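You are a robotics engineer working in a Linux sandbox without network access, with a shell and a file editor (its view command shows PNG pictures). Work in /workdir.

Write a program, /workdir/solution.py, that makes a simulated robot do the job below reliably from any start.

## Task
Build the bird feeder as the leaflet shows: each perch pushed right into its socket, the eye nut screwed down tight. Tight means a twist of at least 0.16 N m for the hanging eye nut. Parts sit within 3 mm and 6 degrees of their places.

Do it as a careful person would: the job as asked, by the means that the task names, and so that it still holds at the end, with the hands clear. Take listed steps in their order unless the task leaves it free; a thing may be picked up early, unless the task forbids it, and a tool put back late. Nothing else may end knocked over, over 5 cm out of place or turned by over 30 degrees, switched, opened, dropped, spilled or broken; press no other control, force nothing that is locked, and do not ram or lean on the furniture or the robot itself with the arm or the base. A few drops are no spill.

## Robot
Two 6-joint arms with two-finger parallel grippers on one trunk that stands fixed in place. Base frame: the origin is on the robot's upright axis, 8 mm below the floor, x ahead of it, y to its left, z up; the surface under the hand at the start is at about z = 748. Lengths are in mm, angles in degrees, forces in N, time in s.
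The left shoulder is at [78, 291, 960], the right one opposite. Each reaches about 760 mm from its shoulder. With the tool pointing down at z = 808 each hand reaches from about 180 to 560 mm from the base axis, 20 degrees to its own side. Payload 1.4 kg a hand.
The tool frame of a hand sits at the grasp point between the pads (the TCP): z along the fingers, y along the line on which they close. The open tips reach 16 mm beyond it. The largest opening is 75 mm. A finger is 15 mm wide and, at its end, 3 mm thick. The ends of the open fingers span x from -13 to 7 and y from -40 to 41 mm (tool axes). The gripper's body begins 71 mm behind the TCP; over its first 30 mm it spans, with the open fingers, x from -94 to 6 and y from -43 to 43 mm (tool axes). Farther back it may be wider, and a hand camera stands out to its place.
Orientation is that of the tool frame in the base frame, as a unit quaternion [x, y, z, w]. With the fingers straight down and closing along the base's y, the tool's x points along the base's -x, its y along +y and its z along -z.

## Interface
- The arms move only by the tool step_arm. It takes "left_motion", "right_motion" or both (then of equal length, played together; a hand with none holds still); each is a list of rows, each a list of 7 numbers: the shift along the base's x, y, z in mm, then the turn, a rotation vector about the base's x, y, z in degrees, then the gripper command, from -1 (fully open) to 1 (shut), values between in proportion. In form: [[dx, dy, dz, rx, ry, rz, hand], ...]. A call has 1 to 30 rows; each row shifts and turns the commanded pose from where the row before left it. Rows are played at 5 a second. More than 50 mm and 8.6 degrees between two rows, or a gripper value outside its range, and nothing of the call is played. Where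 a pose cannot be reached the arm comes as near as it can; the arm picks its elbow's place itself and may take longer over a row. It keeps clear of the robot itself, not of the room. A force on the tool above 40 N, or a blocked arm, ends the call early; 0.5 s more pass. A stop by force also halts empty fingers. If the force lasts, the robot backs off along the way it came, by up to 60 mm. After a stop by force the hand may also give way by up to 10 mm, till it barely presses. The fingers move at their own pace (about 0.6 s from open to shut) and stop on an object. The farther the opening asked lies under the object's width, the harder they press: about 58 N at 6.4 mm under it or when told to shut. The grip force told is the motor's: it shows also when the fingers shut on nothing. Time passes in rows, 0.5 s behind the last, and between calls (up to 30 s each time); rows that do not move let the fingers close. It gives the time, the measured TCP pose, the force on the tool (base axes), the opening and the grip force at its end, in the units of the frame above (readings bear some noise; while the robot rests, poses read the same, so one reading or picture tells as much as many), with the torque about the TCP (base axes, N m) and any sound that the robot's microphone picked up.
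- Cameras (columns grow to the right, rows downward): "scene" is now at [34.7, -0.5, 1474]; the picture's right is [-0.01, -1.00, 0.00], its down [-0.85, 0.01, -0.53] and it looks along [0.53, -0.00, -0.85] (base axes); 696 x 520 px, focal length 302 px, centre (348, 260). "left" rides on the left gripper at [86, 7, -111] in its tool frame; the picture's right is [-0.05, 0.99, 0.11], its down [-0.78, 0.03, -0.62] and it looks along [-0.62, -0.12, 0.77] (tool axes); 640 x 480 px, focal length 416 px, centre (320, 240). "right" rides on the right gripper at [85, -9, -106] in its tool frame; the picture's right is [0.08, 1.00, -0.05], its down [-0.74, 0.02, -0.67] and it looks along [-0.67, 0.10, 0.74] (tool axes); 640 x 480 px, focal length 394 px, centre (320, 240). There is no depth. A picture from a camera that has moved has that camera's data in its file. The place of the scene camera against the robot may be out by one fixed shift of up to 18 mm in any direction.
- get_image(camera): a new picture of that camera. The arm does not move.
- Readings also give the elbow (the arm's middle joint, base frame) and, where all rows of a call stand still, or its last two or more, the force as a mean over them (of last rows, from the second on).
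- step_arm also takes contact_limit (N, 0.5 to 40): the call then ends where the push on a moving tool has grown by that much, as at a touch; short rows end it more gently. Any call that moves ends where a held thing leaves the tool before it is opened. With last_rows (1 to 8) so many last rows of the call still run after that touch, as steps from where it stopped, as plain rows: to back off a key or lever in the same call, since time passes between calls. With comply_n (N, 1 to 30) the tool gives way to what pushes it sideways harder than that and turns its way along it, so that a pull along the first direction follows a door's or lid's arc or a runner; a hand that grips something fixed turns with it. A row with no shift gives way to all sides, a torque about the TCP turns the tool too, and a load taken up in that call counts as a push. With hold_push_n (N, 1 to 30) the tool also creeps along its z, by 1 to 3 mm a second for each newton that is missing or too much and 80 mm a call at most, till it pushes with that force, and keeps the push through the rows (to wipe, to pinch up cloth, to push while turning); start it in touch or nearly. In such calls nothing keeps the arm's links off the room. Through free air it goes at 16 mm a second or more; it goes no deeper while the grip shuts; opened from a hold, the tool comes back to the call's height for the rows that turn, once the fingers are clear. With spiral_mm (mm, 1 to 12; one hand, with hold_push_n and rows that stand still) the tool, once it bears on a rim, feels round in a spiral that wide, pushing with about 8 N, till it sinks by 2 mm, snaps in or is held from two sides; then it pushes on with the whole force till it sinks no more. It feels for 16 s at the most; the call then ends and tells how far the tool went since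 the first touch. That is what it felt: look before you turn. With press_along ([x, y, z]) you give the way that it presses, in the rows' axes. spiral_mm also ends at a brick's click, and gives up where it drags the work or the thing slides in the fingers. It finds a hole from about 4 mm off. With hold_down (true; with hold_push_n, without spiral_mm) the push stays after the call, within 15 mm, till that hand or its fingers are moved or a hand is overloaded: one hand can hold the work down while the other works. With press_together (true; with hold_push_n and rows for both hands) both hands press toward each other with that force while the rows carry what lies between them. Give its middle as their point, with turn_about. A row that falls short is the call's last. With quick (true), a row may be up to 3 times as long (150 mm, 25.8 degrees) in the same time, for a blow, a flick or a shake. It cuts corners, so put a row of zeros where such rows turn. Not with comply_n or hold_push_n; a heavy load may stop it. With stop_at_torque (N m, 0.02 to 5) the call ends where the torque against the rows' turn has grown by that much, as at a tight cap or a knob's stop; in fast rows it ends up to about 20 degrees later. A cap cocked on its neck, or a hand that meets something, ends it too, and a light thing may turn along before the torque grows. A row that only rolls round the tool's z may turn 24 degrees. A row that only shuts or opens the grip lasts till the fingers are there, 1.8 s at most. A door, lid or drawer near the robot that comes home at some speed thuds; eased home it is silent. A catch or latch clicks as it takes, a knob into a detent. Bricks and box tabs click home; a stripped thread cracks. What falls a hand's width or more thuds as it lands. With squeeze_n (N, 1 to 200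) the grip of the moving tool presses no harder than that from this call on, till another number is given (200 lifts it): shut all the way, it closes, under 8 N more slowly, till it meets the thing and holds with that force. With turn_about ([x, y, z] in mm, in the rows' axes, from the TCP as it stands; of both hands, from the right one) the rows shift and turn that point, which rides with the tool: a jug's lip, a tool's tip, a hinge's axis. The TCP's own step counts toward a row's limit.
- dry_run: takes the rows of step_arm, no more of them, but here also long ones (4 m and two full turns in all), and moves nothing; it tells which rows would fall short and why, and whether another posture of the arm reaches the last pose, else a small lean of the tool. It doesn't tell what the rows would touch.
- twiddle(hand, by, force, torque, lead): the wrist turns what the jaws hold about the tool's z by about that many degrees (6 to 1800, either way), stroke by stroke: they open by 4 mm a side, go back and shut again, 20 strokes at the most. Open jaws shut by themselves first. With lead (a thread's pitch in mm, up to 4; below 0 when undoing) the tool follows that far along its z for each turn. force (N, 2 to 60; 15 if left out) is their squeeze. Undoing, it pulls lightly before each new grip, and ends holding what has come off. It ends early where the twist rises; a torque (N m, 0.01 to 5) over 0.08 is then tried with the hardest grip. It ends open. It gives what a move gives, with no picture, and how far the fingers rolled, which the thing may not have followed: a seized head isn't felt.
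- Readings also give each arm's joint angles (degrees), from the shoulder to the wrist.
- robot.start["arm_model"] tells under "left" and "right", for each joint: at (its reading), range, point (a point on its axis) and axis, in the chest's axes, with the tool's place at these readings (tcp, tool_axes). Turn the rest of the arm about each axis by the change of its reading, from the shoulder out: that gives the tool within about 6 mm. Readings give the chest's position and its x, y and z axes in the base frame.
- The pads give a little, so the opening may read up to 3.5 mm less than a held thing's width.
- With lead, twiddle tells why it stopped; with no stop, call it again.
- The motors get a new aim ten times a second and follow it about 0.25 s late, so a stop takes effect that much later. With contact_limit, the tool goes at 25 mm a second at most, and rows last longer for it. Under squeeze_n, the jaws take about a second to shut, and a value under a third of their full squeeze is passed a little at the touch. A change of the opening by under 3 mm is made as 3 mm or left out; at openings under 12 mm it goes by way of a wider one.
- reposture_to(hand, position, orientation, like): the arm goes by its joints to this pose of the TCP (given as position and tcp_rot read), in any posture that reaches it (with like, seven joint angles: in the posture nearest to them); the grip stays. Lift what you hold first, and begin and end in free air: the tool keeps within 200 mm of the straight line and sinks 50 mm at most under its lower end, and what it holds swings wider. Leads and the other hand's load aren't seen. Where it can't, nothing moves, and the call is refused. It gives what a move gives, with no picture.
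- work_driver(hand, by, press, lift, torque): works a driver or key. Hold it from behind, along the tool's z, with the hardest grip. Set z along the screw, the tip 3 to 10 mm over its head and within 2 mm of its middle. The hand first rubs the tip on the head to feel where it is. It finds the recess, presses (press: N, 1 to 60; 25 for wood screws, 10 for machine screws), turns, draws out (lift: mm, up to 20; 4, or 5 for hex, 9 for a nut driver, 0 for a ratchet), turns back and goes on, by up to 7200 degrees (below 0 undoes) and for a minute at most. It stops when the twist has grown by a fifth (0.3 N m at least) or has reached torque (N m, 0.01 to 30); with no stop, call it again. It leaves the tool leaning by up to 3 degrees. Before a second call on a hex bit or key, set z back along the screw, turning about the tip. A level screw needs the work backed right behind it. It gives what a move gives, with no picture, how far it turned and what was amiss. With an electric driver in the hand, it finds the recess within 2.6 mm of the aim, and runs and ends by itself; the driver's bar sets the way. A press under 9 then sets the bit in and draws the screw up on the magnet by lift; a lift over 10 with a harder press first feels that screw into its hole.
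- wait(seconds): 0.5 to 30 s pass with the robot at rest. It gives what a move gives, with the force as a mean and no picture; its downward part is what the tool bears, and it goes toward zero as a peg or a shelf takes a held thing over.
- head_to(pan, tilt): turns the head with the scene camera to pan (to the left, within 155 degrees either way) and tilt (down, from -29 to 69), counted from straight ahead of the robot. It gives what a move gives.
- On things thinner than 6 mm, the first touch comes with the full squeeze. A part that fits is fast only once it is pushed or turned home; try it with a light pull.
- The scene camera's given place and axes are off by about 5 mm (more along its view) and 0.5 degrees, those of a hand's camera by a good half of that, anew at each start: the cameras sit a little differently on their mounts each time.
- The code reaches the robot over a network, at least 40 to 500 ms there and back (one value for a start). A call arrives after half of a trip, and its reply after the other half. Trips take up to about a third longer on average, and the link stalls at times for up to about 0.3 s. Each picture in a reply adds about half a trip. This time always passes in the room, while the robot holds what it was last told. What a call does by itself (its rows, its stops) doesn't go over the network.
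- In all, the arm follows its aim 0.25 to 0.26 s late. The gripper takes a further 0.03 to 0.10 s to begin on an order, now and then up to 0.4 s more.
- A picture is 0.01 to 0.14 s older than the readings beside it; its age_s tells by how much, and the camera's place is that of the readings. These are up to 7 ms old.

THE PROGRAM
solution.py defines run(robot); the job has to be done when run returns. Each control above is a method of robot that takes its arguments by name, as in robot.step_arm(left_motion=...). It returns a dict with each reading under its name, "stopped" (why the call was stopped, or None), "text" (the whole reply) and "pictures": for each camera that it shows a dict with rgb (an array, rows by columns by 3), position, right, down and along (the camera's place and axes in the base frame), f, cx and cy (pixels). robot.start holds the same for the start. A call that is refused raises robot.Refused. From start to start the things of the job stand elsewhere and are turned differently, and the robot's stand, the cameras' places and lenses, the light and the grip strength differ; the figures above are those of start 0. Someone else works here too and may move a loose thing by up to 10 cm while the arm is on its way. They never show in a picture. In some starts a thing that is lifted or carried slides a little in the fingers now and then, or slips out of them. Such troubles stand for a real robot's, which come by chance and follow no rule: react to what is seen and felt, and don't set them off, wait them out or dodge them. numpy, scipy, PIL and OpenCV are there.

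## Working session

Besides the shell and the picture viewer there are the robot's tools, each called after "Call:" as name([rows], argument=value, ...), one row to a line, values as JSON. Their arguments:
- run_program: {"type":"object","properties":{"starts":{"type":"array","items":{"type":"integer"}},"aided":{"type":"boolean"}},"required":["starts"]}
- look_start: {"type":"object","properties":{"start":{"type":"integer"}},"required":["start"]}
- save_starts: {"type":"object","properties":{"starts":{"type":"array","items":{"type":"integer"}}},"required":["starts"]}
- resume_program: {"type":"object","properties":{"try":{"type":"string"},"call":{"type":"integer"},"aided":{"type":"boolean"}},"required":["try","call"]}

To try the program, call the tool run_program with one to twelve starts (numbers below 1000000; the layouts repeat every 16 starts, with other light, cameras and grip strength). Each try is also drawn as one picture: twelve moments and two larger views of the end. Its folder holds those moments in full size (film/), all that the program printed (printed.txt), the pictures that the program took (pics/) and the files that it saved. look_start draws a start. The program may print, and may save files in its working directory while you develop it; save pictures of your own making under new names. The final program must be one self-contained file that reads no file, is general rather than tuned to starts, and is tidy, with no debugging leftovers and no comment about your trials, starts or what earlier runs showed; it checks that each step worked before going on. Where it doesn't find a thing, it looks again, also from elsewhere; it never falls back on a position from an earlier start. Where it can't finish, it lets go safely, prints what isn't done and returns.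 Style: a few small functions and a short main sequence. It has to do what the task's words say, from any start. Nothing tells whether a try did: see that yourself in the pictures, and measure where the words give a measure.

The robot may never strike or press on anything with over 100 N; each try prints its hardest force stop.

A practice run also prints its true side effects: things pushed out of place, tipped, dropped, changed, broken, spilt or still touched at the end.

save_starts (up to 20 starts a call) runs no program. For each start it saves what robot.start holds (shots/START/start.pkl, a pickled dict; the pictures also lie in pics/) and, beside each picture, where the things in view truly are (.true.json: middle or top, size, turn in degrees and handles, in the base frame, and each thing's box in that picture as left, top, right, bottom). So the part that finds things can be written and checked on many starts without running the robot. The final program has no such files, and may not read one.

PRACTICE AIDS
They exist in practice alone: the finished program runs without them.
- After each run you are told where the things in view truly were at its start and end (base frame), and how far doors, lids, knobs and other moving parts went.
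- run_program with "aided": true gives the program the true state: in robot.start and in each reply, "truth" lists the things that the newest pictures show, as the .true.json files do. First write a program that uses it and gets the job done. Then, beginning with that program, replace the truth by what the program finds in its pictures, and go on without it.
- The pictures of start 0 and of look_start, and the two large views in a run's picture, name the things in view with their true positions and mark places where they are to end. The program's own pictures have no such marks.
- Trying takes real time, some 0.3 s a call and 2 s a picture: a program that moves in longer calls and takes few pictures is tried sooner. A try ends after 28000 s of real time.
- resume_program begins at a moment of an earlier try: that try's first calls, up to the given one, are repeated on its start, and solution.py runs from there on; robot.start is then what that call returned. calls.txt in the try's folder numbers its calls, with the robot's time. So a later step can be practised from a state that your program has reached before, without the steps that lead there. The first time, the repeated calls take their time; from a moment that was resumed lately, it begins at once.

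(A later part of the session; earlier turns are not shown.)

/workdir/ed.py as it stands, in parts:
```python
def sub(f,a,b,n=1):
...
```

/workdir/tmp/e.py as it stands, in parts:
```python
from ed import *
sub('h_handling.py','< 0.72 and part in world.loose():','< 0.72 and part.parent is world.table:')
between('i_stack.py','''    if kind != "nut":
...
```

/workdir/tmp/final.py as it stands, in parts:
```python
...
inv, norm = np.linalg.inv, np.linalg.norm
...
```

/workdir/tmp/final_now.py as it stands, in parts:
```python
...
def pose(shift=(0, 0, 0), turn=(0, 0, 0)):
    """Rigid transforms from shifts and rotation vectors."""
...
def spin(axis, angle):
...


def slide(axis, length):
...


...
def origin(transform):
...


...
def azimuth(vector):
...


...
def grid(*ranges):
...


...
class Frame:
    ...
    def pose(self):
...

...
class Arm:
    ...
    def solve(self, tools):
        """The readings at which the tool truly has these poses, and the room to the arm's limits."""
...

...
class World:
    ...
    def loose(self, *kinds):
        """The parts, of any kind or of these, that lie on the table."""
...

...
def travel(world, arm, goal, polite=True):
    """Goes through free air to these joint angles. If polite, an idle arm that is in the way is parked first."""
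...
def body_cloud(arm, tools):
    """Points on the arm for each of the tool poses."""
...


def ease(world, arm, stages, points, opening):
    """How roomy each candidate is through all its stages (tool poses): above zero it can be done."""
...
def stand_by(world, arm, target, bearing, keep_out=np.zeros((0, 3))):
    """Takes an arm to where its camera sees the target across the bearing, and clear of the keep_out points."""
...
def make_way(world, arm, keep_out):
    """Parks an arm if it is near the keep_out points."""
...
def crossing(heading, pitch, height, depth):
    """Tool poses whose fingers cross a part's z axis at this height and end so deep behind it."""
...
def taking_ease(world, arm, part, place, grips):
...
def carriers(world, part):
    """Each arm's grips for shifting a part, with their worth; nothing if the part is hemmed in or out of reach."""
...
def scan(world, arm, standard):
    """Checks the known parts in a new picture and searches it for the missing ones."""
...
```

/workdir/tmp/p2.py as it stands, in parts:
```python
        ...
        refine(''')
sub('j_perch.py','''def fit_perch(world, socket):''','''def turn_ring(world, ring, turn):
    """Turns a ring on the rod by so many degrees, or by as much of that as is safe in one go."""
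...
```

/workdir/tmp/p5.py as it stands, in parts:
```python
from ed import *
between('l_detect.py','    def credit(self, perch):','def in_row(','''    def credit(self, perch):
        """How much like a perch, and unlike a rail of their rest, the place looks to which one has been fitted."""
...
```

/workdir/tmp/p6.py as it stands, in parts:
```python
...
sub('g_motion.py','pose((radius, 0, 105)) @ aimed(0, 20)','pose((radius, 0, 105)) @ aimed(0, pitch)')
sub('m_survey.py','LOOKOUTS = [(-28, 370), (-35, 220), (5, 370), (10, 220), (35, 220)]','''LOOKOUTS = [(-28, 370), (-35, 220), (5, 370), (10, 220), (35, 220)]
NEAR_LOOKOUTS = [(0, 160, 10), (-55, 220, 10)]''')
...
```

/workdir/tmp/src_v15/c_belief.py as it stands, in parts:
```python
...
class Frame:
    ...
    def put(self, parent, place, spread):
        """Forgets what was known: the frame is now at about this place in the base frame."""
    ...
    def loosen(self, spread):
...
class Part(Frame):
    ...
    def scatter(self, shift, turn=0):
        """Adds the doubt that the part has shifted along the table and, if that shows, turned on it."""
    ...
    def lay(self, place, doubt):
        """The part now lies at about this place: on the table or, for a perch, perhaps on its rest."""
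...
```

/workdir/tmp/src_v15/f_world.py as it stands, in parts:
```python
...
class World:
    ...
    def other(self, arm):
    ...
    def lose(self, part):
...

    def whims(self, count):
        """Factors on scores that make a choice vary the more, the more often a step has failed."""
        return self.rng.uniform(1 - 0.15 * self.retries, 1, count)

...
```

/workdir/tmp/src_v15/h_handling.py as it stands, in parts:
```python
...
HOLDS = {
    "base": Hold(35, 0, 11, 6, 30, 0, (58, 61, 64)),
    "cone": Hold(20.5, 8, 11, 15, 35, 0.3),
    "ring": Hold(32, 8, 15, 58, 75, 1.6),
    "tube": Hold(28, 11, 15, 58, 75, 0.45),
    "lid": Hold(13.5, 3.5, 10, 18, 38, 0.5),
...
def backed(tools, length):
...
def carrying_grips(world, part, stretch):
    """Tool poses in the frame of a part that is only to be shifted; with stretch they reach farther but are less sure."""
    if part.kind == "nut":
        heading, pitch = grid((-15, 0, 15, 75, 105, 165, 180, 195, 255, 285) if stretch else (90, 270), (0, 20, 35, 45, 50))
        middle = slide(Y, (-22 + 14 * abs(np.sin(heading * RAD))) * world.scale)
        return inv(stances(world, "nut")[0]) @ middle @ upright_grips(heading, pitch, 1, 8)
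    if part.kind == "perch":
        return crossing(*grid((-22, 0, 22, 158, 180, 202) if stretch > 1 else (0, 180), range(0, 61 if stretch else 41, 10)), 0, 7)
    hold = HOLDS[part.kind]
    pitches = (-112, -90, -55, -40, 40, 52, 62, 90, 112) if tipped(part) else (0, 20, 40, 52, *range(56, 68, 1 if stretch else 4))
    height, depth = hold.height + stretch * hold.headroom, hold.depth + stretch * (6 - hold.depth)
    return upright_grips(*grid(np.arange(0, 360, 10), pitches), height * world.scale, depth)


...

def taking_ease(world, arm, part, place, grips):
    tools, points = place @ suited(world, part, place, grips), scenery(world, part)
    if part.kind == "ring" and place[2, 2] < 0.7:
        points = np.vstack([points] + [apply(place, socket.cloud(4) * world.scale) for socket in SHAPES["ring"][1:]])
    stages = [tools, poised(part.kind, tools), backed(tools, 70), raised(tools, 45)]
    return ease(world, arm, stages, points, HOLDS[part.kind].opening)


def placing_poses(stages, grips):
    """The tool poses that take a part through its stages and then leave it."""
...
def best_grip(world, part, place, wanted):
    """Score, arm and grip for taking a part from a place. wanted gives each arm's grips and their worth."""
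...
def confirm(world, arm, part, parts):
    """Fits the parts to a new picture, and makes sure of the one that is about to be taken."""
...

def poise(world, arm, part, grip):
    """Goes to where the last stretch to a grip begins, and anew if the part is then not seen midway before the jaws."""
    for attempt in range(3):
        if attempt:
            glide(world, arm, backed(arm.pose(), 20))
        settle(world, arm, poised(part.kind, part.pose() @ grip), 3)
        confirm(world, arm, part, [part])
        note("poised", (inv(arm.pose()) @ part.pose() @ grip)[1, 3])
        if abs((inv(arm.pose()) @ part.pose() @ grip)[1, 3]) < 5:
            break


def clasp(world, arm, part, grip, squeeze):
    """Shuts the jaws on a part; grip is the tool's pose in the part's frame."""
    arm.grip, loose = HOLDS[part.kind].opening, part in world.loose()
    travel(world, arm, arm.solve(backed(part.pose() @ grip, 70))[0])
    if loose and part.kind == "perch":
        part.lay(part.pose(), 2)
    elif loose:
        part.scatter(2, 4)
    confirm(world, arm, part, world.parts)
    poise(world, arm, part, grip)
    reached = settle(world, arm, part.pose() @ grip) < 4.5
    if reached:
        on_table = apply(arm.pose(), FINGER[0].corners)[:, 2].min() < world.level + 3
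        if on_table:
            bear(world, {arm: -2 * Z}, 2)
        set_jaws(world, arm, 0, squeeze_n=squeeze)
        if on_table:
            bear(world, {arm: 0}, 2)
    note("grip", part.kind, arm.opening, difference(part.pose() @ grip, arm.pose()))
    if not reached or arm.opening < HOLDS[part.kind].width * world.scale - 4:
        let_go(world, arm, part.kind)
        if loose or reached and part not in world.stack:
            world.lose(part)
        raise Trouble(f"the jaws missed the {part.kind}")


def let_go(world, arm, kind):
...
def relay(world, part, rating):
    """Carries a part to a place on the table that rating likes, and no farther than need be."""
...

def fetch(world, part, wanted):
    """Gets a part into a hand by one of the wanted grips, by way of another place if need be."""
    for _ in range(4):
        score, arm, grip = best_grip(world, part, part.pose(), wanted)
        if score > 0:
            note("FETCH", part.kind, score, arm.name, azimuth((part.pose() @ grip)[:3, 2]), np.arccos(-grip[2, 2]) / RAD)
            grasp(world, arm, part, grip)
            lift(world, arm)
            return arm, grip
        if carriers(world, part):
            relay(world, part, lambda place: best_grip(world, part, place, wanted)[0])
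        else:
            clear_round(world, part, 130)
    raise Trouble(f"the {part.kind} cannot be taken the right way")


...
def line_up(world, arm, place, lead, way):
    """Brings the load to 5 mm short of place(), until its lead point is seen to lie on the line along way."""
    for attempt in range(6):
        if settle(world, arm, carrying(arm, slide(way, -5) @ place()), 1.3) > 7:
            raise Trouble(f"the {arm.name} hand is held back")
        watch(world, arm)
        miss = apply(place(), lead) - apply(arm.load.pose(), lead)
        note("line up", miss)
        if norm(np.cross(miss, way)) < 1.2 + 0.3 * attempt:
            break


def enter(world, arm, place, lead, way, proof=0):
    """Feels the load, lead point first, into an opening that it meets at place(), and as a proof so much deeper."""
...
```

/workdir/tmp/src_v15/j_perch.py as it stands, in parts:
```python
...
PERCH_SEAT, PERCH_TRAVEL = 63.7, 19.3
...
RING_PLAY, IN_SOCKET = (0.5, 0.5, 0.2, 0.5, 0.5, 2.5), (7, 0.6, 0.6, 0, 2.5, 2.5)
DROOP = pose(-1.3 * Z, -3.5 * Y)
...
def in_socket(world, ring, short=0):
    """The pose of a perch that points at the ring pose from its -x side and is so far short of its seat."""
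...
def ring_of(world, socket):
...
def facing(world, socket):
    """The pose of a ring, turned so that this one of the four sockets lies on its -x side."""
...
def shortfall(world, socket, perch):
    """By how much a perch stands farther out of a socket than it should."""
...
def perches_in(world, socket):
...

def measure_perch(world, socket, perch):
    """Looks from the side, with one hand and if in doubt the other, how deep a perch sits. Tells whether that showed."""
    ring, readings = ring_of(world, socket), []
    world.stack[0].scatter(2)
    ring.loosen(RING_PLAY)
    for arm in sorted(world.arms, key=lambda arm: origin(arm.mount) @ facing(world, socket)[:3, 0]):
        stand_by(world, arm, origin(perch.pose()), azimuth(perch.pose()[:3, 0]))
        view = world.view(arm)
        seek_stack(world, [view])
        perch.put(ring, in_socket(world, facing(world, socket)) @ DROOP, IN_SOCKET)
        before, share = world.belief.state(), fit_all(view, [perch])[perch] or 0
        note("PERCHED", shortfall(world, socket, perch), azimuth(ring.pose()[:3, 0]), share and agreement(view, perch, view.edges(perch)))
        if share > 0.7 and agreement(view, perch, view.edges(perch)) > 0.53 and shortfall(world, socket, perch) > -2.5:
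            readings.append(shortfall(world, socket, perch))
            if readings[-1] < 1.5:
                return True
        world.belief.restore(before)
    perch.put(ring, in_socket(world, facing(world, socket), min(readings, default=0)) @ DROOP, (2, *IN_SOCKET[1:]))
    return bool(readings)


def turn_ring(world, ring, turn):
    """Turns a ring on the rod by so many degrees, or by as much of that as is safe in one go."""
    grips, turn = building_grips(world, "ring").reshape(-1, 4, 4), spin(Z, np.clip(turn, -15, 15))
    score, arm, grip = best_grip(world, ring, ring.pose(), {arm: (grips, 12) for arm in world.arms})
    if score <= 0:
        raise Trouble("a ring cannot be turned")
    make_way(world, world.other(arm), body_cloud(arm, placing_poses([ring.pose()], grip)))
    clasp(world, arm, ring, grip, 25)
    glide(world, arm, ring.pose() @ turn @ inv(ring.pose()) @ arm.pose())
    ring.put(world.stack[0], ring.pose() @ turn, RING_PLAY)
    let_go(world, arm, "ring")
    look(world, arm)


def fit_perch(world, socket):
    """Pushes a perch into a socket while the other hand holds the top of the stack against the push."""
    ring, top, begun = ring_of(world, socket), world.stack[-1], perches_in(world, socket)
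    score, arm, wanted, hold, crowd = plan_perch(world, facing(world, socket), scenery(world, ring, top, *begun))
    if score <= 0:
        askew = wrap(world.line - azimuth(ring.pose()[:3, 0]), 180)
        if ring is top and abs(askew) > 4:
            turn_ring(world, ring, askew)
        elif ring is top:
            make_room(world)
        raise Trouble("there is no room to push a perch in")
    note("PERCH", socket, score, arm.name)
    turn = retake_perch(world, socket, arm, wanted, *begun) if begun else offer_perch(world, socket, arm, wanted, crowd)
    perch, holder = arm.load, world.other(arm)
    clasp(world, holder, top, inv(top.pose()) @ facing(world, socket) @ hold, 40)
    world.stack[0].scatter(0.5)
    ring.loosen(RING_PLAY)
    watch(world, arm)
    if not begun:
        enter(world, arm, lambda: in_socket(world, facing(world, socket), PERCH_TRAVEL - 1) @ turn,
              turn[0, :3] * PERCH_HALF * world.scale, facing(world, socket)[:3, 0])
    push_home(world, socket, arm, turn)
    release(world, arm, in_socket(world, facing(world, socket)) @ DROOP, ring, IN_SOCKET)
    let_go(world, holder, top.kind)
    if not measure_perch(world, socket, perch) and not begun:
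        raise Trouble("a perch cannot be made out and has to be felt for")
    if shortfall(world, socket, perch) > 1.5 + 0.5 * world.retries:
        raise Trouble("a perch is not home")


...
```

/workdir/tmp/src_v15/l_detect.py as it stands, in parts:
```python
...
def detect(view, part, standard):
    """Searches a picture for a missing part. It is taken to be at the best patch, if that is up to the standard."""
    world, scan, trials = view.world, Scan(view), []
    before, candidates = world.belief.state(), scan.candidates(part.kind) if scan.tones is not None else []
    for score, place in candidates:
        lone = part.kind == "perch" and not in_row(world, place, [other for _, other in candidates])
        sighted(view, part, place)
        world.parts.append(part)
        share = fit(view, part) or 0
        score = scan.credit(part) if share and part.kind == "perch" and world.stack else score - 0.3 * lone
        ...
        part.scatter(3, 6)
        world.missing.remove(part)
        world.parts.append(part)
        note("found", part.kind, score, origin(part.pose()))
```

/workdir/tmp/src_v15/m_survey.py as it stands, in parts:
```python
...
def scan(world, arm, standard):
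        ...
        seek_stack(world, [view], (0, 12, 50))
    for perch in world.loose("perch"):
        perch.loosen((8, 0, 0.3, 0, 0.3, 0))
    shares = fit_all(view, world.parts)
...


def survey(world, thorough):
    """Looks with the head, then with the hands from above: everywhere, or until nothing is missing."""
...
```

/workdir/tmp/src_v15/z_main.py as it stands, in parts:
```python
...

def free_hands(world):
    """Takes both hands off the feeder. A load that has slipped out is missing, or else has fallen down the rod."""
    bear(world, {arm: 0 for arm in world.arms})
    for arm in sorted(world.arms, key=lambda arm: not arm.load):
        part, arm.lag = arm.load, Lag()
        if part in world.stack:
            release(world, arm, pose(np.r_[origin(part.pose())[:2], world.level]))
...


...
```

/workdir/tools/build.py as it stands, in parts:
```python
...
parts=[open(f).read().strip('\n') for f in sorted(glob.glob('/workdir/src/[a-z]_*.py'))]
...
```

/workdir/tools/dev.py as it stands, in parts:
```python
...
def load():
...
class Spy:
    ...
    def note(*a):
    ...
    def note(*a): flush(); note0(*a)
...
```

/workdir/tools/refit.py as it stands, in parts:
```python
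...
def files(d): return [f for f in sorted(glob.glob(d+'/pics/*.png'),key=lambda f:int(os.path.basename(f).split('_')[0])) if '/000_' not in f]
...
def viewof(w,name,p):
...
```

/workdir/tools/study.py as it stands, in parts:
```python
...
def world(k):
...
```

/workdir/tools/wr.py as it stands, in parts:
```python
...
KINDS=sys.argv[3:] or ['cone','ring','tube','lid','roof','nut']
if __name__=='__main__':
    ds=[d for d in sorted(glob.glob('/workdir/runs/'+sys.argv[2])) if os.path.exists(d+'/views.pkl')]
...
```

```bash
cd /workdir && cat tools/dev.py tools/refit.py tmp/exp_full.py tmp/exp_resume.py tmp/resume.json | cut -c1-260; grep -E "FETCH perch|PERCH |LINE|TROUBLE|RELAY" runs/055_start206/notes.txt | cut -c1-150
```

```text
"""development loader: executes src/*.py into one module 'sol' (picklable)"""
import sys,glob,types,pickle,os
def source(upto='z'):
    return ''.join(open(f).read() for f in sorted(glob.glob('/workdir/src/[a-z]_*.py')) if os.path.basename(f)[0]<=upto)
def load():
    m=types.ModuleType('sol'); sys.modules['sol']=m; m.trace=m.trace_trial=m.trace_all=m.trace_step=lambda *a:None; m.note=lambda *a,**k:None
    for f in sorted(glob.glob('/workdir/src/[a-z]_*.py')): exec(compile(open(f).read(),f,'exec'),m.__dict__)
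    return m
KIND={'feeder base':'base','seed cone':'cone','port ring':'ring','seed tube':'tube','tube lid':'lid','rain roof':'roof','wooden perch':'perch','hanging eye nut':'nut'}
ORDER=['base','roof','ring','lid','cone','tube','nut','perch']
def things(start):
    import json; seen={}
    for c in('scene','left','right'):
        for t in json.load(open(f'/workdir/shots/{start}/pics/000_{c}.true.json'))['things']: seen[t['name'],tuple(t['centre'])]=t
    return list(seen.values())
def seed(S,w,th,noise=0,sig=3):
    import numpy as np
    base=[t for t in th if t['name']=='feeder base'][0]; s=base['size'][2]/247; z0=base['foot_top_z'][0]; dz=w.level-z0
    for k in ORDER:
        for t in th:
            if KIND.get(t['name'])!=k: continue
            c=np.array(t['centre'],float)+[*w.rng.normal(size=2)*noise,dz]; sp=[sig,sig,.05,.02,.02,0]
            T=S.pose([*c[:2],w.level],(0,0,t['yaw']))
            if k=='ring': sp[5]=5
            if k=='perch': T=S.pose(c,(0,0,t['yaw'])); sp=[sig,sig,1.5,0,.5,4]
            if k=='nut': T=S.pose(c,(0,0,t['yaw']))@S.spin(S.X,106)@S.slide(S.Z,-22*s); sp=[sig,1,sig,3,6,3]
            w.parts.append(S.Part(w,k,T,sp))
def overlay(S,view,part,rows,im=None,k=2):
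    import cv2,numpy as np
    if im is None:
        im=view.rgb.copy(); e=cv2.morphologyEx(np.isfinite(view.robot_depth).astype(np.uint8),cv2.MORPH_GRADIENT,np.ones((2,2),np.uint8)); im[e>0]=(255,128,0)
        im=cv2.resize(im,None,fx=k,fy=k,interpolation=cv2.INTER_CUBIC)
    if part is not None and len(rows):
        px,n,_=view.outline(part,rows); d,_,t=view.match(part,rows,2)
        for u,a,b in zip(px,d,t): cv2.circle(im,tuple(np.rint((u+.5)*k-.5).astype(int)),1,(0,255,255) if abs(a)<1 and b>.3 else (255,0,255),-1)
    return im
def dots(view,px,ok,im=None,k=2):
    import cv2,numpy as np
    if im is None: im=overlay(None,view,None,[])
    for u,a in zip(px,ok): cv2.circle(im,tuple(np.rint((u+.5)*k-.5).astype(int)),1,(0,255,255) if a else (255,0,255),-1)
    return im
class Spy:
    """wraps the robot: numbers calls, logs replies"""
    def __init__(s,robot,n0=0): s.r=robot; s.start=robot.start; s.Refused=robot.Refused; s.n=n0; s.last=robot.start; s.t=0; s.truth={}; s.w0=__import__("time").time(); s.cap=6000
    def __getattr__(s,name):
        def f(**k):
            import time
            if time.time()-s.w0>s.cap: raise KeyboardInterrupt('dev cap')
            r=getattr(s.r,name)(**k); s.n+=1
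            if 'left_position' in r: s.last=r; s.t=r.get('t',0)
            s.any=r
            with open('log.pkl','ab') as fh: pickle.dump((s.n,name,k,{a:(b if a!='pictures' else {c:{x:y for x,y in p.items() if x!='rgb'} for c,p in b.items()}) for a,b in r.items()}),fh)
            return r
        return f
def rig(S,robot,draw=True):
    import numpy as np,cv2,time
    np.set_printoptions(suppress=True,linewidth=200,precision=2)
    spy=Spy(robot); t0=time.time()
    def note(*a):
        with open('notes.txt','a') as fh: print(f'[{spy.n} t{spy.t:.0f} w{time.time()-t0:.0f}]',*[round(float(x),2) if isinstance(x,(float,np.floating)) else x for x in a],file=fh)
    cur={}; note0=note
    def flush():
        for v,c in list(cur.items()):
            del cur[v]; note0(f'  look{v.n}',v.name,' '.join(c['txt']))
            if draw:
                im=None
                for part,(px,ok) in c['rows'].items(): im=dots(v,px,ok,im)
                if im is not None: cv2.imwrite(f'o{v.n:04d}.jpg',im[...,::-1],[1,85])
    def note(*a): flush(); note0(*a)
    last={}
    def trace(view,part,rows,share,sur):
        if part.kind=='hand': return note0('HAND',share,sur,part.belief.mean[part.camera.index])
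        px,n,_=view.outline(part,rows); d,_,t=view.match(part,rows,2); last.setdefault((view.n,part),[]).append((share,sur,px,(abs(d)<1)&(t>.3)))
    def trace_all(view,shares,count):
        c=cur.setdefault(view,dict(txt=[],rows={}))
        for part,s in shares.items():
            L=last.get((view.n,part))
            if s is None or not L: continue
            share,sur,px,ok=min(L,key=lambda e:abs(e[0]-s)) if s else max(L,key=lambda e:e[0])
            c['txt'].append(f'{part.kind}:{share:.2f}/{sur:.0f}'.replace(':0.',':.')+'!'*(not s)); c['rows'][part]=px,ok
        for k in [k for k in last if k[0]<view.n-3]: del last[k]
    S.trace_all=trace_all; S.trace_step=lambda w,name:checkpoint(w,name.replace(' ','_'))
    view0=S.World.view
    def view(w,arm=None):
        v=view0(w,arm); v.n,v.name=spy.n,arm.name if arm else 'scene'
        if draw:
            import zlib; w.robot=None
            with open('views.pkl','ab') as fh: pickle.dump((v.n,v.name,zlib.compress(pickle.dumps(w),1)),fh)
            w.robot=spy
        return v
    S.note,S.trace,S.World.view=note,trace,view
    return spy
def checkpoint(w,name,**extra):
    spy=w.robot; w.robot=None
    with open(f'ck_{name}.pkl','wb') as fh: pickle.dump((w,spy.n,extra),fh)
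    w.robot=spy; sys.modules['sol'].note('CHECKPOINT',name,'call',spy.n)
def restore(spy,path):
    w,n,extra=pickle.load(open(path,'rb')); w.robot=spy; spy.n=n
    for a in w.arms:
        if not hasattr(a,'lag'): a.lag=sys.modules['sol'].Lag()
    return w,extra
def topdown(S,w,ghost=(),k=.45):
    """top view: x up, y left"""
    import cv2,numpy as np
    im=np.full((int(950*k),int(1500*k),3),255,np.uint8); f=lambda p:np.c_[(750-p[:,1])*k,(950-p[:,0])*k].astype(np.int32)
    for q in f(w.fixtures): cv2.circle(im,tuple(q),1,(150,150,150),-1)
    col=dict(base=(0,100,0),roof=(0,170,0),ring=(0,60,0),lid=(0,0,220),cone=(0,200,220),tube=(220,180,120),nut=(0,120,200),perch=(40,70,140))
    for p in w.parts: cv2.fillConvexPoly(im,cv2.convexHull(f(p.cloud())),col[p.kind])
    for a,q,c in [(a,a.joints,(0,0,0)) for a in w.arms]+[(a,q,(255,0,255)) for a,q in ghost]:
        for h,fr in a.pieces(q,a.opening): cv2.polylines(im,[cv2.convexHull(f(S.apply(fr,h.corners)))],True,c,1)
    return im
import sys,pickle,glob,cv2,os; sys.path.insert(0,'/workdir/tools'); from jj import *
np.set_printoptions(precision=2,suppress=True,linewidth=200)
def files(d): return [f for f in sorted(glob.glob(d+'/pics/*.png'),key=lambda f:int(os.path.basename(f).split('_')[0])) if '/000_' not in f]
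def pictures(d):
    L=[(n,k['camera'],r['pictures'][k['camera']]) for n,c,k,r in log(d) if c=='get_image']
    return [(n,name,dict(p,file=f)) for (n,name,p),f in zip(L,files(d)[-len(L):])]
def viewof(w,name,p):
    p=dict(p,rgb=cv2.imread(p['file'])[...,::-1].copy())
    arm={a.name:a for a in w.arms}.get(name)
    if arm: arm.follow(S.camera_pose(p)@S.inv(arm.camera_mount))
    else: w.head.nominal=S.camera_pose(p)
    return S.View(w,p,arm.camera if arm else w.head)
def worlds(d):
    import zlib; V={}
    with open(d+'/views.pkl','rb') as f:
        while 1:
            try: n,name,z=pickle.load(f); V[n]=z
            except EOFError: return lambda n: pickle.loads(zlib.decompress(V[n]))
def notes(d):
    import re; return [(int(m[1]),m[2]) for l in open(d+'/notes.txt') for m in [re.match(r'\[(\d+) \S+ \S+ (.*)',l)] if m]
def experiment(robot):
    run(robot)
    for name in ('left','right','scene'): robot.get_image(camera=name)
    note('DONE')
def experiment(robot):
    import pickle,zlib,json
    d,n,first,last=json.load(open('/workdir/tmp/resume.json'))
    with open(f'/workdir/runs/{d}/views.pkl','rb') as f:
        while 1:
            k,name,z=pickle.load(f)
            if k==n: break
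    world=pickle.loads(zlib.decompress(z)); world.robot=robot; robot.n=n
    names=[s[0] for s in STEPS]
    for name,step,*a in STEPS[names.index(first):names.index(last)+1]:
        note('STEP',name); m=insist(world,step,*a)
        if m: print('gave up',name,m); break
    withdraw(world); robot.get_image(camera='scene'); note('DONE')
["049_start162",500]
[30 t54 w63] LINE 110 [0 0 0 0 0 0 0 0 0 1 2 3 3 1 0 0 0 0]
[108 t195 w240] PERCH 0 2.84 right
[108 t195 w240] FETCH perch 3.42 right 110.1 40.0
[157 t292 w409] TROUBLE a perch cannot be made out and has to be felt for
[169 t318 w436] PERCH 0 2.98 right
[201 t388 w575] PERCH 1 6.73 left
[201 t388 w575] FETCH perch 7.98 left -70.99 32.0
[331 t646 w1028] PERCH 2 12.48 right
[331 t646 w1028] FETCH perch 7.02 right 110.47 16.0
[378 t744 w1264] PERCH 3 12.23 left
[378 t744 w1264] FETCH perch 9.46 left -70.53 40.0
[553 t1122 w1973] RELAY nut 3.14 right [320.    60.   757.54] 169.1 91
[741 t1488 w2800] TROUBLE the perch cannot be made out
[758 t1530 w2838] PERCH 1 1.59 left
```

```bash
cd /workdir && export OMP_NUM_THREADS=1 PYTHONPATH=$PYTHONPATH:/workdir:/workdir/tools && cat > tmp/t206.py <<'EOF'
from refit import *
import json
def pic(run,n):
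    f=glob.glob(f'/workdir/runs/{run}/pics/{n:03d}_*.png')[-1]; j=json.load(open(f[:-3]+'json')); return f.split('_')[-1][:-4],dict(j,file=f)
if __name__=='__main__':
  w=pickle.load(open('runs/055_start206/ck_fourth_perch.pkl','rb'))[0]
  p=w.loose('perch')[0]
  def st(p): return S.origin(S.inv(w.rest)@p.pose()), round(S.azimuth((S.inv(w.rest)@p.pose())[:3,0]),1), round(p.pose()[2,0]/S.RAD,1), {a.name:len(g[0]) for a,g in S.carriers(w,p).items()}
  print(S.origin(p.pose()),w.level,w.scale,st(p))
  T=p.pose()
  for d in [(10,0,0),(15,0,0),(20,0,0),(-10,0,0),(-15,0,0),(-20,0,0),(0,0,-4),(0,0,-6),(0,0,-8),(0,0,-11)]:
    p.put(w.table,S.pose(S.spin(S.Z,S.azimuth(T[:3,0]))[:3,:3]@d)@T,np.ones(6)); print(d,st(p))
  w=pickle.load(open('runs/055_start206/ck_cone.pkl','rb'))[0]
  for p in w.loose('perch'): print(st(p))
  for f in files('runs/054_start206'):
    n=int(os.path.basename(f)[:3])
    if 40<n<80 and 'scene' in f:
      v=viewof(w,*pic('054_start206',n)); w.view=lambda a:v; w.retries=1; S.note=print; S.scan(w,None,1.85); print(n,[m.kind for m in w.missing])
      for p in w.loose('perch'): print('  ',st(p))
EOF
python tmp/t206.py
```

```text
Traceback (most recent call last):
  File "/workdir/tmp/t206.py", line 7, in <module>
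    p=w.loose('perch')[0]
      ~~~~~~~~~~~~~~~~^^^
IndexError: list index out of range
```

```bash
cd /workdir && export OMP_NUM_THREADS=1 PYTHONPATH=$PYTHONPATH:/workdir:/workdir/tools && sed -i 's/ck_fourth_perch/ck_third_perch/; s/ck_cone/ck_making_room_round_the_base/' tmp/t206.py && python tmp/t206.py
```

```text
[315.92 -23.16 760.23] 743.6310346860569 0.998317084845634 (array([-2.51, 52.88, 16.23]), np.float64(-0.5), np.float64(-0.2), {'left': 5, 'right': 6})
(10, 0, 0) (array([ 7.49, 52.8 , 16.23]), np.float64(-0.5), np.float64(-0.2), {'left': 5, 'right': 6})
(15, 0, 0) (array([12.49, 52.76, 16.23]), np.float64(-0.5), np.float64(-0.2), {'left': 5, 'right': 5})
(20, 0, 0) (array([17.49, 52.72, 16.23]), np.float64(-0.5), np.float64(-0.2), {'left': 4, 'right': 1})
(-10, 0, 0) (array([-12.51,  52.97,  16.23]), np.float64(-0.5), np.float64(-0.2), {'left': 4, 'right': 6})
(-15, 0, 0) (array([-17.51,  53.01,  16.23]), np.float64(-0.5), np.float64(-0.2), {'left': 0, 'right': 4})
(-20, 0, 0) (array([-22.51,  53.05,  16.23]), np.float64(-0.5), np.float64(-0.2), {})
(0, 0, -4) (array([-2.51, 52.88, 12.23]), np.float64(-0.5), np.float64(-0.2), {'left': 5, 'right': 6})
(0, 0, -6) (array([-2.51, 52.88, 10.23]), np.float64(-0.5), np.float64(-0.2), {'left': 5, 'right': 6})
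(0, 0, -8) (array([-2.51, 52.88,  8.23]), np.float64(-0.5), np.float64(-0.2), {'left': 5, 'right': 6})
(0, 0, -11) (array([-2.51, 52.88,  5.23]), np.float64(-0.5), np.float64(-0.2), {'left': 5, 'right': 6})
(array([  0.1 , -18.49,  16.38]), np.float64(0.5), np.float64(1.4), {'left': 5, 'right': 7})
(array([-0.1 , 53.76, 16.93]), np.float64(-0.3), np.float64(1.0), {'left': 5, 'right': 6})
(array([ 0.6 , 17.92, 17.02]), np.float64(-0.6), np.float64(2.0), {'left': 5, 'right': 7})
(array([ -1.55, -53.18,  17.59]), np.float64(0.3), np.float64(-0.2), {'left': 5, 'right': 7})
seek base [0.74] 
47 []
   (array([ -0.61, -18.33,  16.06]), np.float64(0.4), np.float64(1.5), {'left': 5, 'right': 7})
   (array([-0.34, 53.84, 16.99]), np.float64(-0.3), np.float64(1.3), {'left': 5, 'right': 6})
   (array([-1.07, 18.  , 17.06]), np.float64(-0.6), np.float64(1.9), {'left': 5, 'right': 7})
   (array([ -2.01, -53.1 ,  17.66]), np.float64(0.2), np.float64(0.3), {'left': 5, 'right': 8})
seek base [0.71] 
49 []
   (array([ -1.52, -18.16,  16.11]), np.float64(0.3), np.float64(1.6), {'left': 5, 'right': 7})
   (array([ 0.53, 53.94, 17.16]), np.float64(-0.3), np.float64(1.5), {'left': 5, 'right': 7})
   (array([-1.69, 18.18, 16.83]), np.float64(-0.7), np.float64(1.9), {'left': 5, 'right': 7})
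   (array([ -0.84, -52.96,  17.81]), np.float64(0.1), np.float64(0.3), {'left': 5, 'right': 8})
seek base [0.75] 
51 []
   (array([ -0.61, -18.18,  15.87]), np.float64(0.4), np.float64(1.9), {'left': 5, 'right': 7})
   (array([-1.04, 53.93, 17.07]), np.float64(-0.3), np.float64(1.8), {'left': 5, 'right': 7})
   (array([-1.87, 18.16, 16.78]), np.float64(-0.6), np.float64(2.3), {'left': 5, 'right': 7})
   (array([-17.78, -52.97,  17.84]), np.float64(0.1), np.float64(0.2), {'left': 0, 'right': 5})
seek base [0.75] 
LOST cone 0.0036601834 0 [ 475.76 -113.42  744.18]
69 ['cone']
   (array([ -0.47, -18.25,  15.82]), np.float64(0.4), np.float64(2.2), {'left': 5, 'right': 7})
   (array([-0.4 , 53.86, 17.08]), np.float64(-0.3), np.float64(2.1), {'left': 5, 'right': 7})
   (array([-0.69, 18.1 , 16.93]), np.float64(-0.6), np.float64(2.1), {'left': 5, 'right': 7})
   (array([-15.64, -53.01,  17.94]), np.float64(0.2), np.float64(-0.1), {'left': 2, 'right': 5})
seek base [0.7  0.54 0.52] 
71 ['cone']
   (array([ -1.68, -18.28,  15.76]), np.float64(0.5), np.float64(2.4), {'left': 5, 'right': 7})
   (array([-0.03, 53.87, 17.02]), np.float64(-0.3), np.float64(2.0), {'left': 5, 'right': 7})
   (array([-0.49, 18.11, 17.03]), np.float64(-0.6), np.float64(1.9), {'left': 5, 'right': 7})
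   (array([ -1.12, -52.99,  17.84]), np.float64(0.2), np.float64(0.3), {'left': 5, 'right': 8})
seek base [0.77] 
73 ['cone']
   (array([ -0.67, -18.3 ,  15.48]), np.float64(0.5), np.float64(2.7), {'left': 5, 'right': 7})
   (array([-0.25, 53.87, 16.84]), np.float64(-0.2), np.float64(2.4), {'left': 5, 'right': 7})
   (array([-1.38, 18.11, 16.93]), np.float64(-0.6), np.float64(2.3), {'left': 5, 'right': 7})
   (array([ -0.94, -52.98,  17.77]), np.float64(0.2), np.float64(0.3), {'left': 5, 'right': 8})
```

```bash
cd /workdir && export OMP_NUM_THREADS=1 PYTHONPATH=$PYTHONPATH:/workdir:/workdir/tools && grep -n "PERCH_HALF\b.*=\|SOCKET_MOUTH.*=" src/*.py | head -3; grep -n "FINGER" -A3 src/d_arm.py | head -40; grep -n "def pieces" -A14 src/d_arm.py; cat > tmp/t211.py <<'EOF'
from refit import *
w=pickle.load(open('runs/055_start211/ck_third_perch.pkl','rb'))[0]
p=w.loose('perch')[0]; w.parts=[p]; w.fixtures=w.fixtures[:5]
arm=w.arms[1]; m=S.origin(arm.mount)
for r in (540,570,600,630,650,670,690,710):
  row=[]
  for yaw in (0,15,30,45,60,75,90):
    p.lay(S.pose((m[0]+r,m[1],w.level),(0,0,yaw)),1); best='--'
    for skew in (0,22,40,55,70):
      g=S.crossing(*S.grid((skew,-skew,180+skew,180-skew),range(0,61,10)),0,7)
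      if S.taking_ease(w,arm,p,p.pose(),g).max()>0: best=skew; break
    row.append(best)
  print(r,row)
EOF
python tmp/t211.py
```

```text
src/b_shapes.py:72:ROD_TOP, SOCKET_HEIGHT, SOCKET_MOUTH, SOCKET_FLOOR, PERCH_HALF, EYE_HEIGHT = 245.3, 15.7, 48, 30, 35, 28.5
src/e_vision.py:57:        tips = abs(rows[:, 0]) > PERCH_HALF - 2 if part.kind == "perch" else rows[:, 2] * rows[:, 9] > ROD_TOP - 2
162:        return ([(hull, jaw) for hull in FINGER for jaw in jaws] + [(hull, tool) for hull in PALM + [BOOM]]
163-                + [(LENS, tool @ self.camera_mount), (WRIST, links[3]), (FOREARM, links[2]), (UPPER_ARM, links[1])])
164-
165-
157:    def pieces(self, joints, opening):
158-        """The convex pieces of arm and hand with their frames; the four finger pieces come first."""
159-        links = self.links(joints)
160-        tool = links[-1]
161-        jaws = [tool @ np.diag([1, side, 1, 1]) @ slide(Y, opening / 2) for side in (1, -1)]
162-        return ([(hull, jaw) for hull in FINGER for jaw in jaws] + [(hull, tool) for hull in PALM + [BOOM]]
163-                + [(LENS, tool @ self.camera_mount), (WRIST, links[3]), (FOREARM, links[2]), (UPPER_ARM, links[1])])
164-
165-
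540 [0, 0, 0, 0, 0, 22, 22]
570 [0, 0, 0, 0, 0, 22, 40]
600 [0, 0, 0, 0, 22, 22, 40]
630 [0, 0, 0, 0, 22, 40, 55]
650 [0, 0, 0, 22, 40, 40, 55]
670 [0, 0, 22, 22, 40, 55, 70]
690 ['--', '--', '--', '--', '--', '--', '--']
710 ['--', '--', '--', '--', '--', '--', '--']
```

```bash
cd /workdir && cat src/e_vision.py | sed -n '/^def fit(/,$p'; grep -n "def agreement" -A10 src/*.py | cut -d- -f3-; sed -n 60,84p src/c_belief.py; cat tools/mall.sh
```

```text
def fit(view, part):
    """Updates the belief from one part in one picture, and gives the share of its edges that fit.

    None: it is out of sight. 0: it is not where it was expected."""
    belief, rows = view.world.belief, view.edges(part)
    before = prior = belief.mean
    if rows[:, 9].sum() < 20:
        return None
    jacobian = relative_jacobian(view, part)
    search(view, part, rows, jacobian)
    if part.kind == "perch":
        refine(view, part, rows, jacobian, prior)
        sweep(view, part, rows, jacobian, prior)
    if part.kind == "ring" and view.camera is not view.world.head:
        refine(view, part, rows, jacobian, prior)
        belief.mean, prior = np.array([belief.mean, prior]) + swing(view, part)
        jacobian = relative_jacobian(view, part)
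    rows = view.edges(part)
    if rows[:, 9].sum() >= 20:
        information, share = refine(view, part, rows, jacobian, prior)
        step = jacobian @ (belief.mean - prior)
        surprise = step @ np.linalg.pinv(jacobian @ belief.cov @ jacobian.T, 1e-10) @ step
        trace(view, part, rows, share, surprise)
        if share > 0.5 and surprise < 40:
            belief.tighten(jacobian, information)
            return share
    belief.mean = before
    return 0


def fit_all(view, parts):
    """The shares that fit gives for several parts. As a false first fit misleads the rest, other orders are tried too."""
    belief, trials = view.world.belief, []
    before, order = belief.state(), list(parts)
    for _ in range(3):
        belief.restore(before)
        shares = dict.fromkeys(parts) | {part: fit(view, part) for part in order}
        order = [part for part in order if shares[part] is not None]
        trials.append((sum(shares[part] for part in order), shares, belief.state()))
        if all(shares[part] > 0.74 for part in order):
            break
        order = order[1:] + order[:1]
    _, shares, state = max(trials, key=lambda trial: trial[0])
    belief.restore(state)
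    trace_all(view, shares, len(trials))
    return shares


src/e_vision.py:174:def agreement(view, perch, rows):
    """How well the picture bears out a perch's edges, with one hue inside them. Those across it count as much as all others."""
    pixels, normals, motion = view.outline(perch, rows)
    offsets, strength, trust = view.match(perch, rows, 2)
    hues = np.diff(np.log(sample(view.light, (pixels - 2.5 * normals)[None])[0] + 100)) / GAMMA
    misfits = offsets ** 4 + (norm(hues - np.median(hues, 0), axis=1) / 0.3) ** 4
    across = (normals * unit(motion[..., 0])).sum(1) ** 4 * (1 + rows[:, 9])
    return np.average((trust + 2 * strength / (strength + 0.15)) / (2 + 2 * misfits), weights=across + across.mean())


def sweep(view, part, rows, jacobian, prior):
    def pose(self):
        return self.parent.pose() @ self.local() if self.parent else self.local()

    def jacobian(self):
        """The frame's twist for each entry of the belief."""
        result = self.parent.jacobian() if self.parent else np.zeros((6, len(self.belief.mean)))
        result[:, self.index] = adjoint(self.pose() @ pose(0 * Z, -self.belief.mean[self.index[3:]]))
        return result


class Part(Frame):
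    def __init__(self, world, kind, place, spread):
        super().__init__(world.belief, world.table, place, spread)
        self.kind, self.world = kind, world

    def shape(self):
        """The transform from the nominal shape to the base frame."""
        return self.pose() @ np.diag([self.world.scale] * 3 + [1])

    def point(self, *local):
        return apply(self.shape(), np.array(local, float))

    def cloud(self):
        return apply(self.shape(), CLOUDS[self.kind])

#!/bin/bash
# runs the mock on the given starts and prints one line each
export OMP_NUM_THREADS=1 OPENBLAS_NUM_THREADS=1
cd /workdir; echo "$@" | tr ' ' '\n' | xargs -P2 -I{} sh -c 'python tools/mock.py {} > tmp/mock_{}.txt 2>&1'
for k in "$@"; do f=tmp/mock/$k/notes.txt
echo "$k: $(grep LINE $f | tail -1 | cut -d' ' -f5- | tr -s ' ') R:$(grep RELAY $f | cut -d' ' -f5 | tr '\n' ' ')$(grep -c DRAG $f) $(grep -E 'STEP|DONE' $f | tail -1) $(tail -1 tmp/mock_$k.txt | cut -c1-80)"; rm tmp/mock_$k.txt; done
```

```bash
cd /workdir && export OMP_NUM_THREADS=1 PYTHONPATH=$PYTHONPATH:/workdir:/workdir/tools && cat > tmp/e16.py <<'EOF'
from ed import *
sub('h_handling.py','''        return crossing(*grid((-22, 0, 22, 158, 180, 202) if stretch > 1 else (0, 180), range(0, 61 if stretch else 41, 10)), 0, 7)
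''','''        offset, heading, pitch = grid((0, -18, 18) if stretch else [0], (-22, 0, 22, 158, 180, 202) if stretch > 1 else (0, 180),
                                      range(0, 61 if stretch else 41, 10))
        return slide(X, offset) @ crossing(heading, pitch, 0, 7)
''')
sub('h_handling.py','''def taking_ease(world, arm, part, place, grips):''','''def gape(part, grips):
    """The jaws' opening around a part. The more askew the grips lie to a perch, the wider it is."""
    return HOLDS[part.kind].opening + (part.kind == "perch") * round(60 * np.max(grips[..., 0, 1] ** 2))


def taking_ease(world, arm, part, place, grips):''')
sub('h_handling.py','''    return ease(world, arm, stages, points, HOLDS[part.kind].opening)''','''    return ease(world, arm, stages, points, gape(part, grips))''')
sub('h_handling.py','''def poise(world, arm, part, grip):''','''def refind(world, arm, part):
    """Like confirm, but allows that a loose part has shifted a little since it was last seen."""
    if part in world.loose("perch"):
        part.lay(part.pose(), 2)
    elif part in world.loose():
        part.scatter(2, 4)
    confirm(world, arm, part, world.parts)


def inspect(world, part):
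    """Takes a close look at a loose part from its side."""
    arm = min(world.arms, key=lambda arm: norm(origin(arm.mount - part.pose())))
    stand_by(world, arm, origin(part.pose()), azimuth(part.pose()[:3, 0]))
    refind(world, arm, part)
    note("INSPECT", part.kind, origin(part.pose()), azimuth(part.pose()[:3, 0]))


def poise(world, arm, part, grip):''')
sub('h_handling.py','''    arm.grip, loose = HOLDS[part.kind].opening, part in world.loose()
    travel(world, arm, arm.solve(backed(part.pose() @ grip, 70))[0])
    if loose and part.kind == "perch":
        part.lay(part.pose(), 2)
    elif loose:
        part.scatter(2, 4)
    confirm(world, arm, part, world.parts)
''','''    arm.grip, loose = gape(part, grip), part in world.loose()
    travel(world, arm, arm.solve(backed(part.pose() @ grip, 70))[0])
    refind(world, arm, part)
''')
sub('h_handling.py','''def fetch(world, part, wanted):''','''def swivel(world, perch):
    """Pinches a perch askew, which turns it the way in which a hand can reach it. Tells whether there was room for that."""
    for skew in (40, 55):
        heading, pitch = grid((skew, -skew, 180 + skew, 180 - skew), range(0, 61, 10))
        grips = spin(Z, heading) @ slide(X, pitch / 8) @ crossing(0, pitch, 0, 7)
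        score, arm, grip = best_grip(world, perch, perch.pose(), {arm: (grips, 12) for arm in world.arms})
        if score > 0:
            note("SWIVEL", skew, score, arm.name)
            make_way(world, world.other(arm), body_cloud(arm, placing_poses([perch.pose()], grip)))
            clasp(world, arm, perch, grip, 25)
            perch.lay(pose(origin(perch.pose()), (azimuth(arm.pose()[:3, 1]) + 90) * Z), 4)
            let_go(world, arm, "perch")
            confirm(world, arm, perch, world.parts)
            return True
    return False


def fetch(world, part, wanted):''')
sub('h_handling.py','''    for _ in range(4):
        score, arm, grip = best_grip(world, part, part.pose(), wanted)''','''    for attempt in range(6):
        score, arm, grip = best_grip(world, part, part.pose(), wanted)''')
sub('h_handling.py','''        if carriers(world, part):
            relay(world, part, lambda place: best_grip(world, part, place, wanted)[0])
        else:
            clear_round''','''        if not attempt and (part.kind == "perch" or not carriers(world, part)):
            inspect(world, part)
        elif carriers(world, part):
            relay(world, part, lambda place: best_grip(world, part, place, wanted)[0])
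        elif part.kind != "perch" or not swivel(world, part):
            clear_round''')
sub('m_survey.py','''    for perch in world.loose("perch"):
        perch.loosen((8''','''    for perch in world.loose("perch") if arm else []:
        perch.loosen((8''')
sub('j_perch.py','''def turn_ring(world, ring, turn):''','''def search_socket(world, perch):
    """Sees whether a perch that has gone missing sticks in the socket that it was meant for."""
    sockets = range(2 * sum(part.kind == "ring" for part in world.stack))
    for socket in [socket for socket in sockets if not perches_in(world, socket)][:1]:
        if perch.parent is not ring_of(world, socket):
            world.regain(perch)
            if not measure_perch(world, socket, perch, PERCH_TRAVEL / 2):
                world.lose(perch)
            note("SOCKET", socket, perch in world.parts, shortfall(world, socket, perch))


def turn_ring(world, ring, turn):''')
sub('j_perch.py','''def measure_perch(world, socket, perch):''','''def measure_perch(world, socket, perch, guess=0):''')
sub('j_perch.py','''        perch.put(ring, in_socket(world, facing(world, socket)) @ DROOP, IN_SOCKET)
        before''','''        perch.put(ring, in_socket(world, facing(world, socket), guess) @ DROOP, IN_SOCKET)
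        perch.loosen(guess * np.array([0.5, 0.25, 0.2, 0, 0.3, 0.4]))
        before''')
sub('j_perch.py','''    if not begun:
        enter(''','''    if not begun or shortfall(world, socket, perch) > PERCH_TRAVEL - 6:
        enter(''')
sub('f_world.py','''    def whims(self''','''    def regain(self, part):
        self.missing.remove(part)
        self.parts.append(part)

    def whims(self''')
sub('l_detect.py','''        world.missing.remove(part)
        world.parts.append(part)
''','''        world.regain(part)
''')
sub('z_main.py','''    free_hands(world)
    survey(world, False)
''','''    free_hands(world)
    for part in list(world.missing):
        if part.kind == "perch" and not any(arm.load for arm in world.arms):
            search_socket(world, part)
    survey(world, False)
''')
EOF
python tmp/e16.py; grep -n "^def grid" -A4 src/*.py; grep -n "^def aimed" -A5 src/*.py; sed -n 36,58p src/c_belief.py; python tools/build.py tmp/final_v16.py; cat tools/mock.py | cut -c1-220
```

```text
src/a_geometry.py:100:def grid(*ranges):
src/a_geometry.py-101-    return [values.ravel() for values in np.meshgrid(*ranges, indexing="ij")]
src/a_geometry.py-102-
src/a_geometry.py-103-
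src/a_geometry.py-104-def box(*ranges):
src/a_geometry.py:116:def aimed(heading, pitch):
src/a_geometry.py-117-    """Tool orientation with level jaws, leaning forward from straight down by pitch."""
src/a_geometry.py-118-    return spin(Z, heading) @ spin(Y, 180 - np.asarray(pitch, float))
src/a_geometry.py-119-
src/a_geometry.py-120-
    def observe(self, jacobian, misfit, noise):
        information = np.diag(1 / np.square(noise))
        self.mean = self.mean + self.gain(jacobian, information) @ information @ misfit
        self.tighten(jacobian, information)


class Frame:
    """An uncertain pose that rides on its parent frame."""

    def __init__(self, belief, parent, place, spread):
        self.belief, self.index = belief, belief.add(spread)
        self.put(parent, place, spread)

    def put(self, parent, place, spread):
        """Forgets what was known: the frame is now at about this place in the base frame."""
        self.parent, self.nominal = parent, inv(parent.pose()) @ place if parent else place
        self.belief.fade(self.index, spread, 0)

    def loosen(self, spread):
        self.belief.cov[self.index, self.index] += np.square(spread)

    def local(self):
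        return self.nominal @ pose(*self.belief.mean[self.index].reshape(2, 3))
2514 lines; longest 141 ; over 120: 45
"""kinematic stand-in for the robot; python tools/mock.py [start] runs exp.py against it"""
import sys,pickle,os,numpy as np; sys.path.insert(0,'/workdir/tools')
import dev
from scipy.spatial.transform import Rotation
class Mock:
    class Refused(Exception): pass
    def __init__(s,S,start): s.S=S; s.start=pickle.load(open(f'/workdir/shots/{start}/start.pkl','rb')); s.w=None; s.t=0; s.q={}; s.th=dev.things(start); s.tq=0
    def reply(s):
        r=dict(s.start,t=s.t,stopped=None,text='t',pictures={},truth=s.th)
        for a in s.w.arms:
            T=s.S.link_frames(a.mount,s.q.get(a.name,a.joints))[-1]; r[a.name+'_position']=T[:3,3].tolist(); r[a.name+'_tcp_rot']=Rotation.from_matrix(T[:3,:3]).as_quat().tolist(); r[a.name+'_grip_width']=a.grip if a.gri
        if any(a.force[2]<-14 for a in s.w.arms): s.tq+=1
        r['left_torque']=r['right_torque']=[0,0,.1+.04*max(0,s.tq-30)]
        return r
    def width(s,a):
        p=a.load or getattr(a,'target',None)
        return dict(base=6,perch=7,nut=19,cone=14,ring=57,tube=57,lid=17,roof=22)[p.kind]*s.w.scale if len(s.w.stack)<9 else 6
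    def step_arm(s,**k):
        S=s.S
        for a in s.w.arms:
            rows=k.get(a.name+'_motion')
            if not rows: continue
            rows=np.array(rows); assert len(rows)<=30 and np.linalg.norm(rows[:,:3],axis=1).max()<50 and np.linalg.norm(rows[:,3:6],axis=1).max()<8.6
            T=s.aims.setdefault(a.name,a.reading(s.start)); q=s.q.get(a.name,a.joints)
            for row in rows:
                T=S.nudged(T,row[:6]); c=S.joint_angles(a.mount,T)[0]
                q=np.clip(q,c-a.lag.predict(q,np.ones(6)),c-a.lag.predict(q,-np.ones(6)))
            if len(rows)>3 and (rows[-2,:6]@rows[-1,:6]<0) and (rows[-2,:6]@rows[-3,:6]<0): q=c-a.lag.predict(q,0)
            s.aims[a.name]=T; s.q[a.name]=q
        s.t+=len(k.get('left_motion') or k['right_motion'])*.2+.7; return s.reply()
    aims=None
    def dry_run(s,**k): return dict(text="ok")
    def wait(s,**k): return s.reply()
    def head_to(s,**k): return s.reply()
    def get_image(s,camera):
        p=dict(s.start['pictures'][camera]); s.t+=.3
        for a in s.w.arms:
            if a.name==camera:
                T=s.S.link_frames(a.mount,a.joints)[-1]@a.camera_mount; p.update(position=T[:3,3],right=T[:3,0],down=T[:3,1],along=T[:3,2])
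        return dict(s.reply(),pictures={camera:p})
def setup(start,quiet=False):
    S=dev.load(); m=Mock(S,start); m.aims={}; S.dev=dev
    call=S.World.call; view=S.World.view
    def c(w,*a,**k): m.w=w; return call(w,*a,**k)
    def v(w,*a,**k): m.w=w; return view(w,*a,**k)
    S.yielding=lambda q,f:0*q; S.enter=lambda w,a,place,lead,way,tol=0:S.settle(w,a,S.carrying(a,S.slide(way,5)@place()))
    clasp=S.clasp
    def cl(w,a,p,*x): a.target=p; return clasp(w,a,p,*x)
    S.clasp=cl
    init=S.World.__init__
    def i(w,r):
        init(w,r); b=[t for t in m.th if t['name']=='feeder base'][0]; w.belief.mean[w.growth]=b['size'][2]/247-1; w.belief.mean[w.table.index[2]]=b['foot_top_z'][0]-745
    S.World.__init__=i; S.View.__init__=lambda v,w,p,c:setattr(v,'world',w)
    S.World.call,S.World.view=c,v; S.fit=S.agreement=lambda *a,**k:1.; S.View.edges=lambda *a:[]; exec(open('/workdir/tools/aid.py').read(),S.__dict__)
    os.makedirs(f'/workdir/tmp/mock/{start}',exist_ok=True); os.chdir(f'/workdir/tmp/mock/{start}')
    for f in ('notes.txt','log.pkl'):
        if os.path.exists(f): os.remove(f)
    return S,m
if __name__=='__main__':
    S,m=setup(int(sys.argv[1]) if len(sys.argv)>1 else 3)
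    dev.checkpoint=lambda *a,**k:None
    exec(compile(open('/workdir/exp.py').read(),'/workdir/exp.py','exec'),S.__dict__)
    try: S.experiment(dev.rig(S,m,False))
    finally: print(''.join(l[:170].rstrip()+'\n' for l in open('notes.txt').readlines() if 'look' not in l)[-int(os.environ.get('N',1500)):])
```

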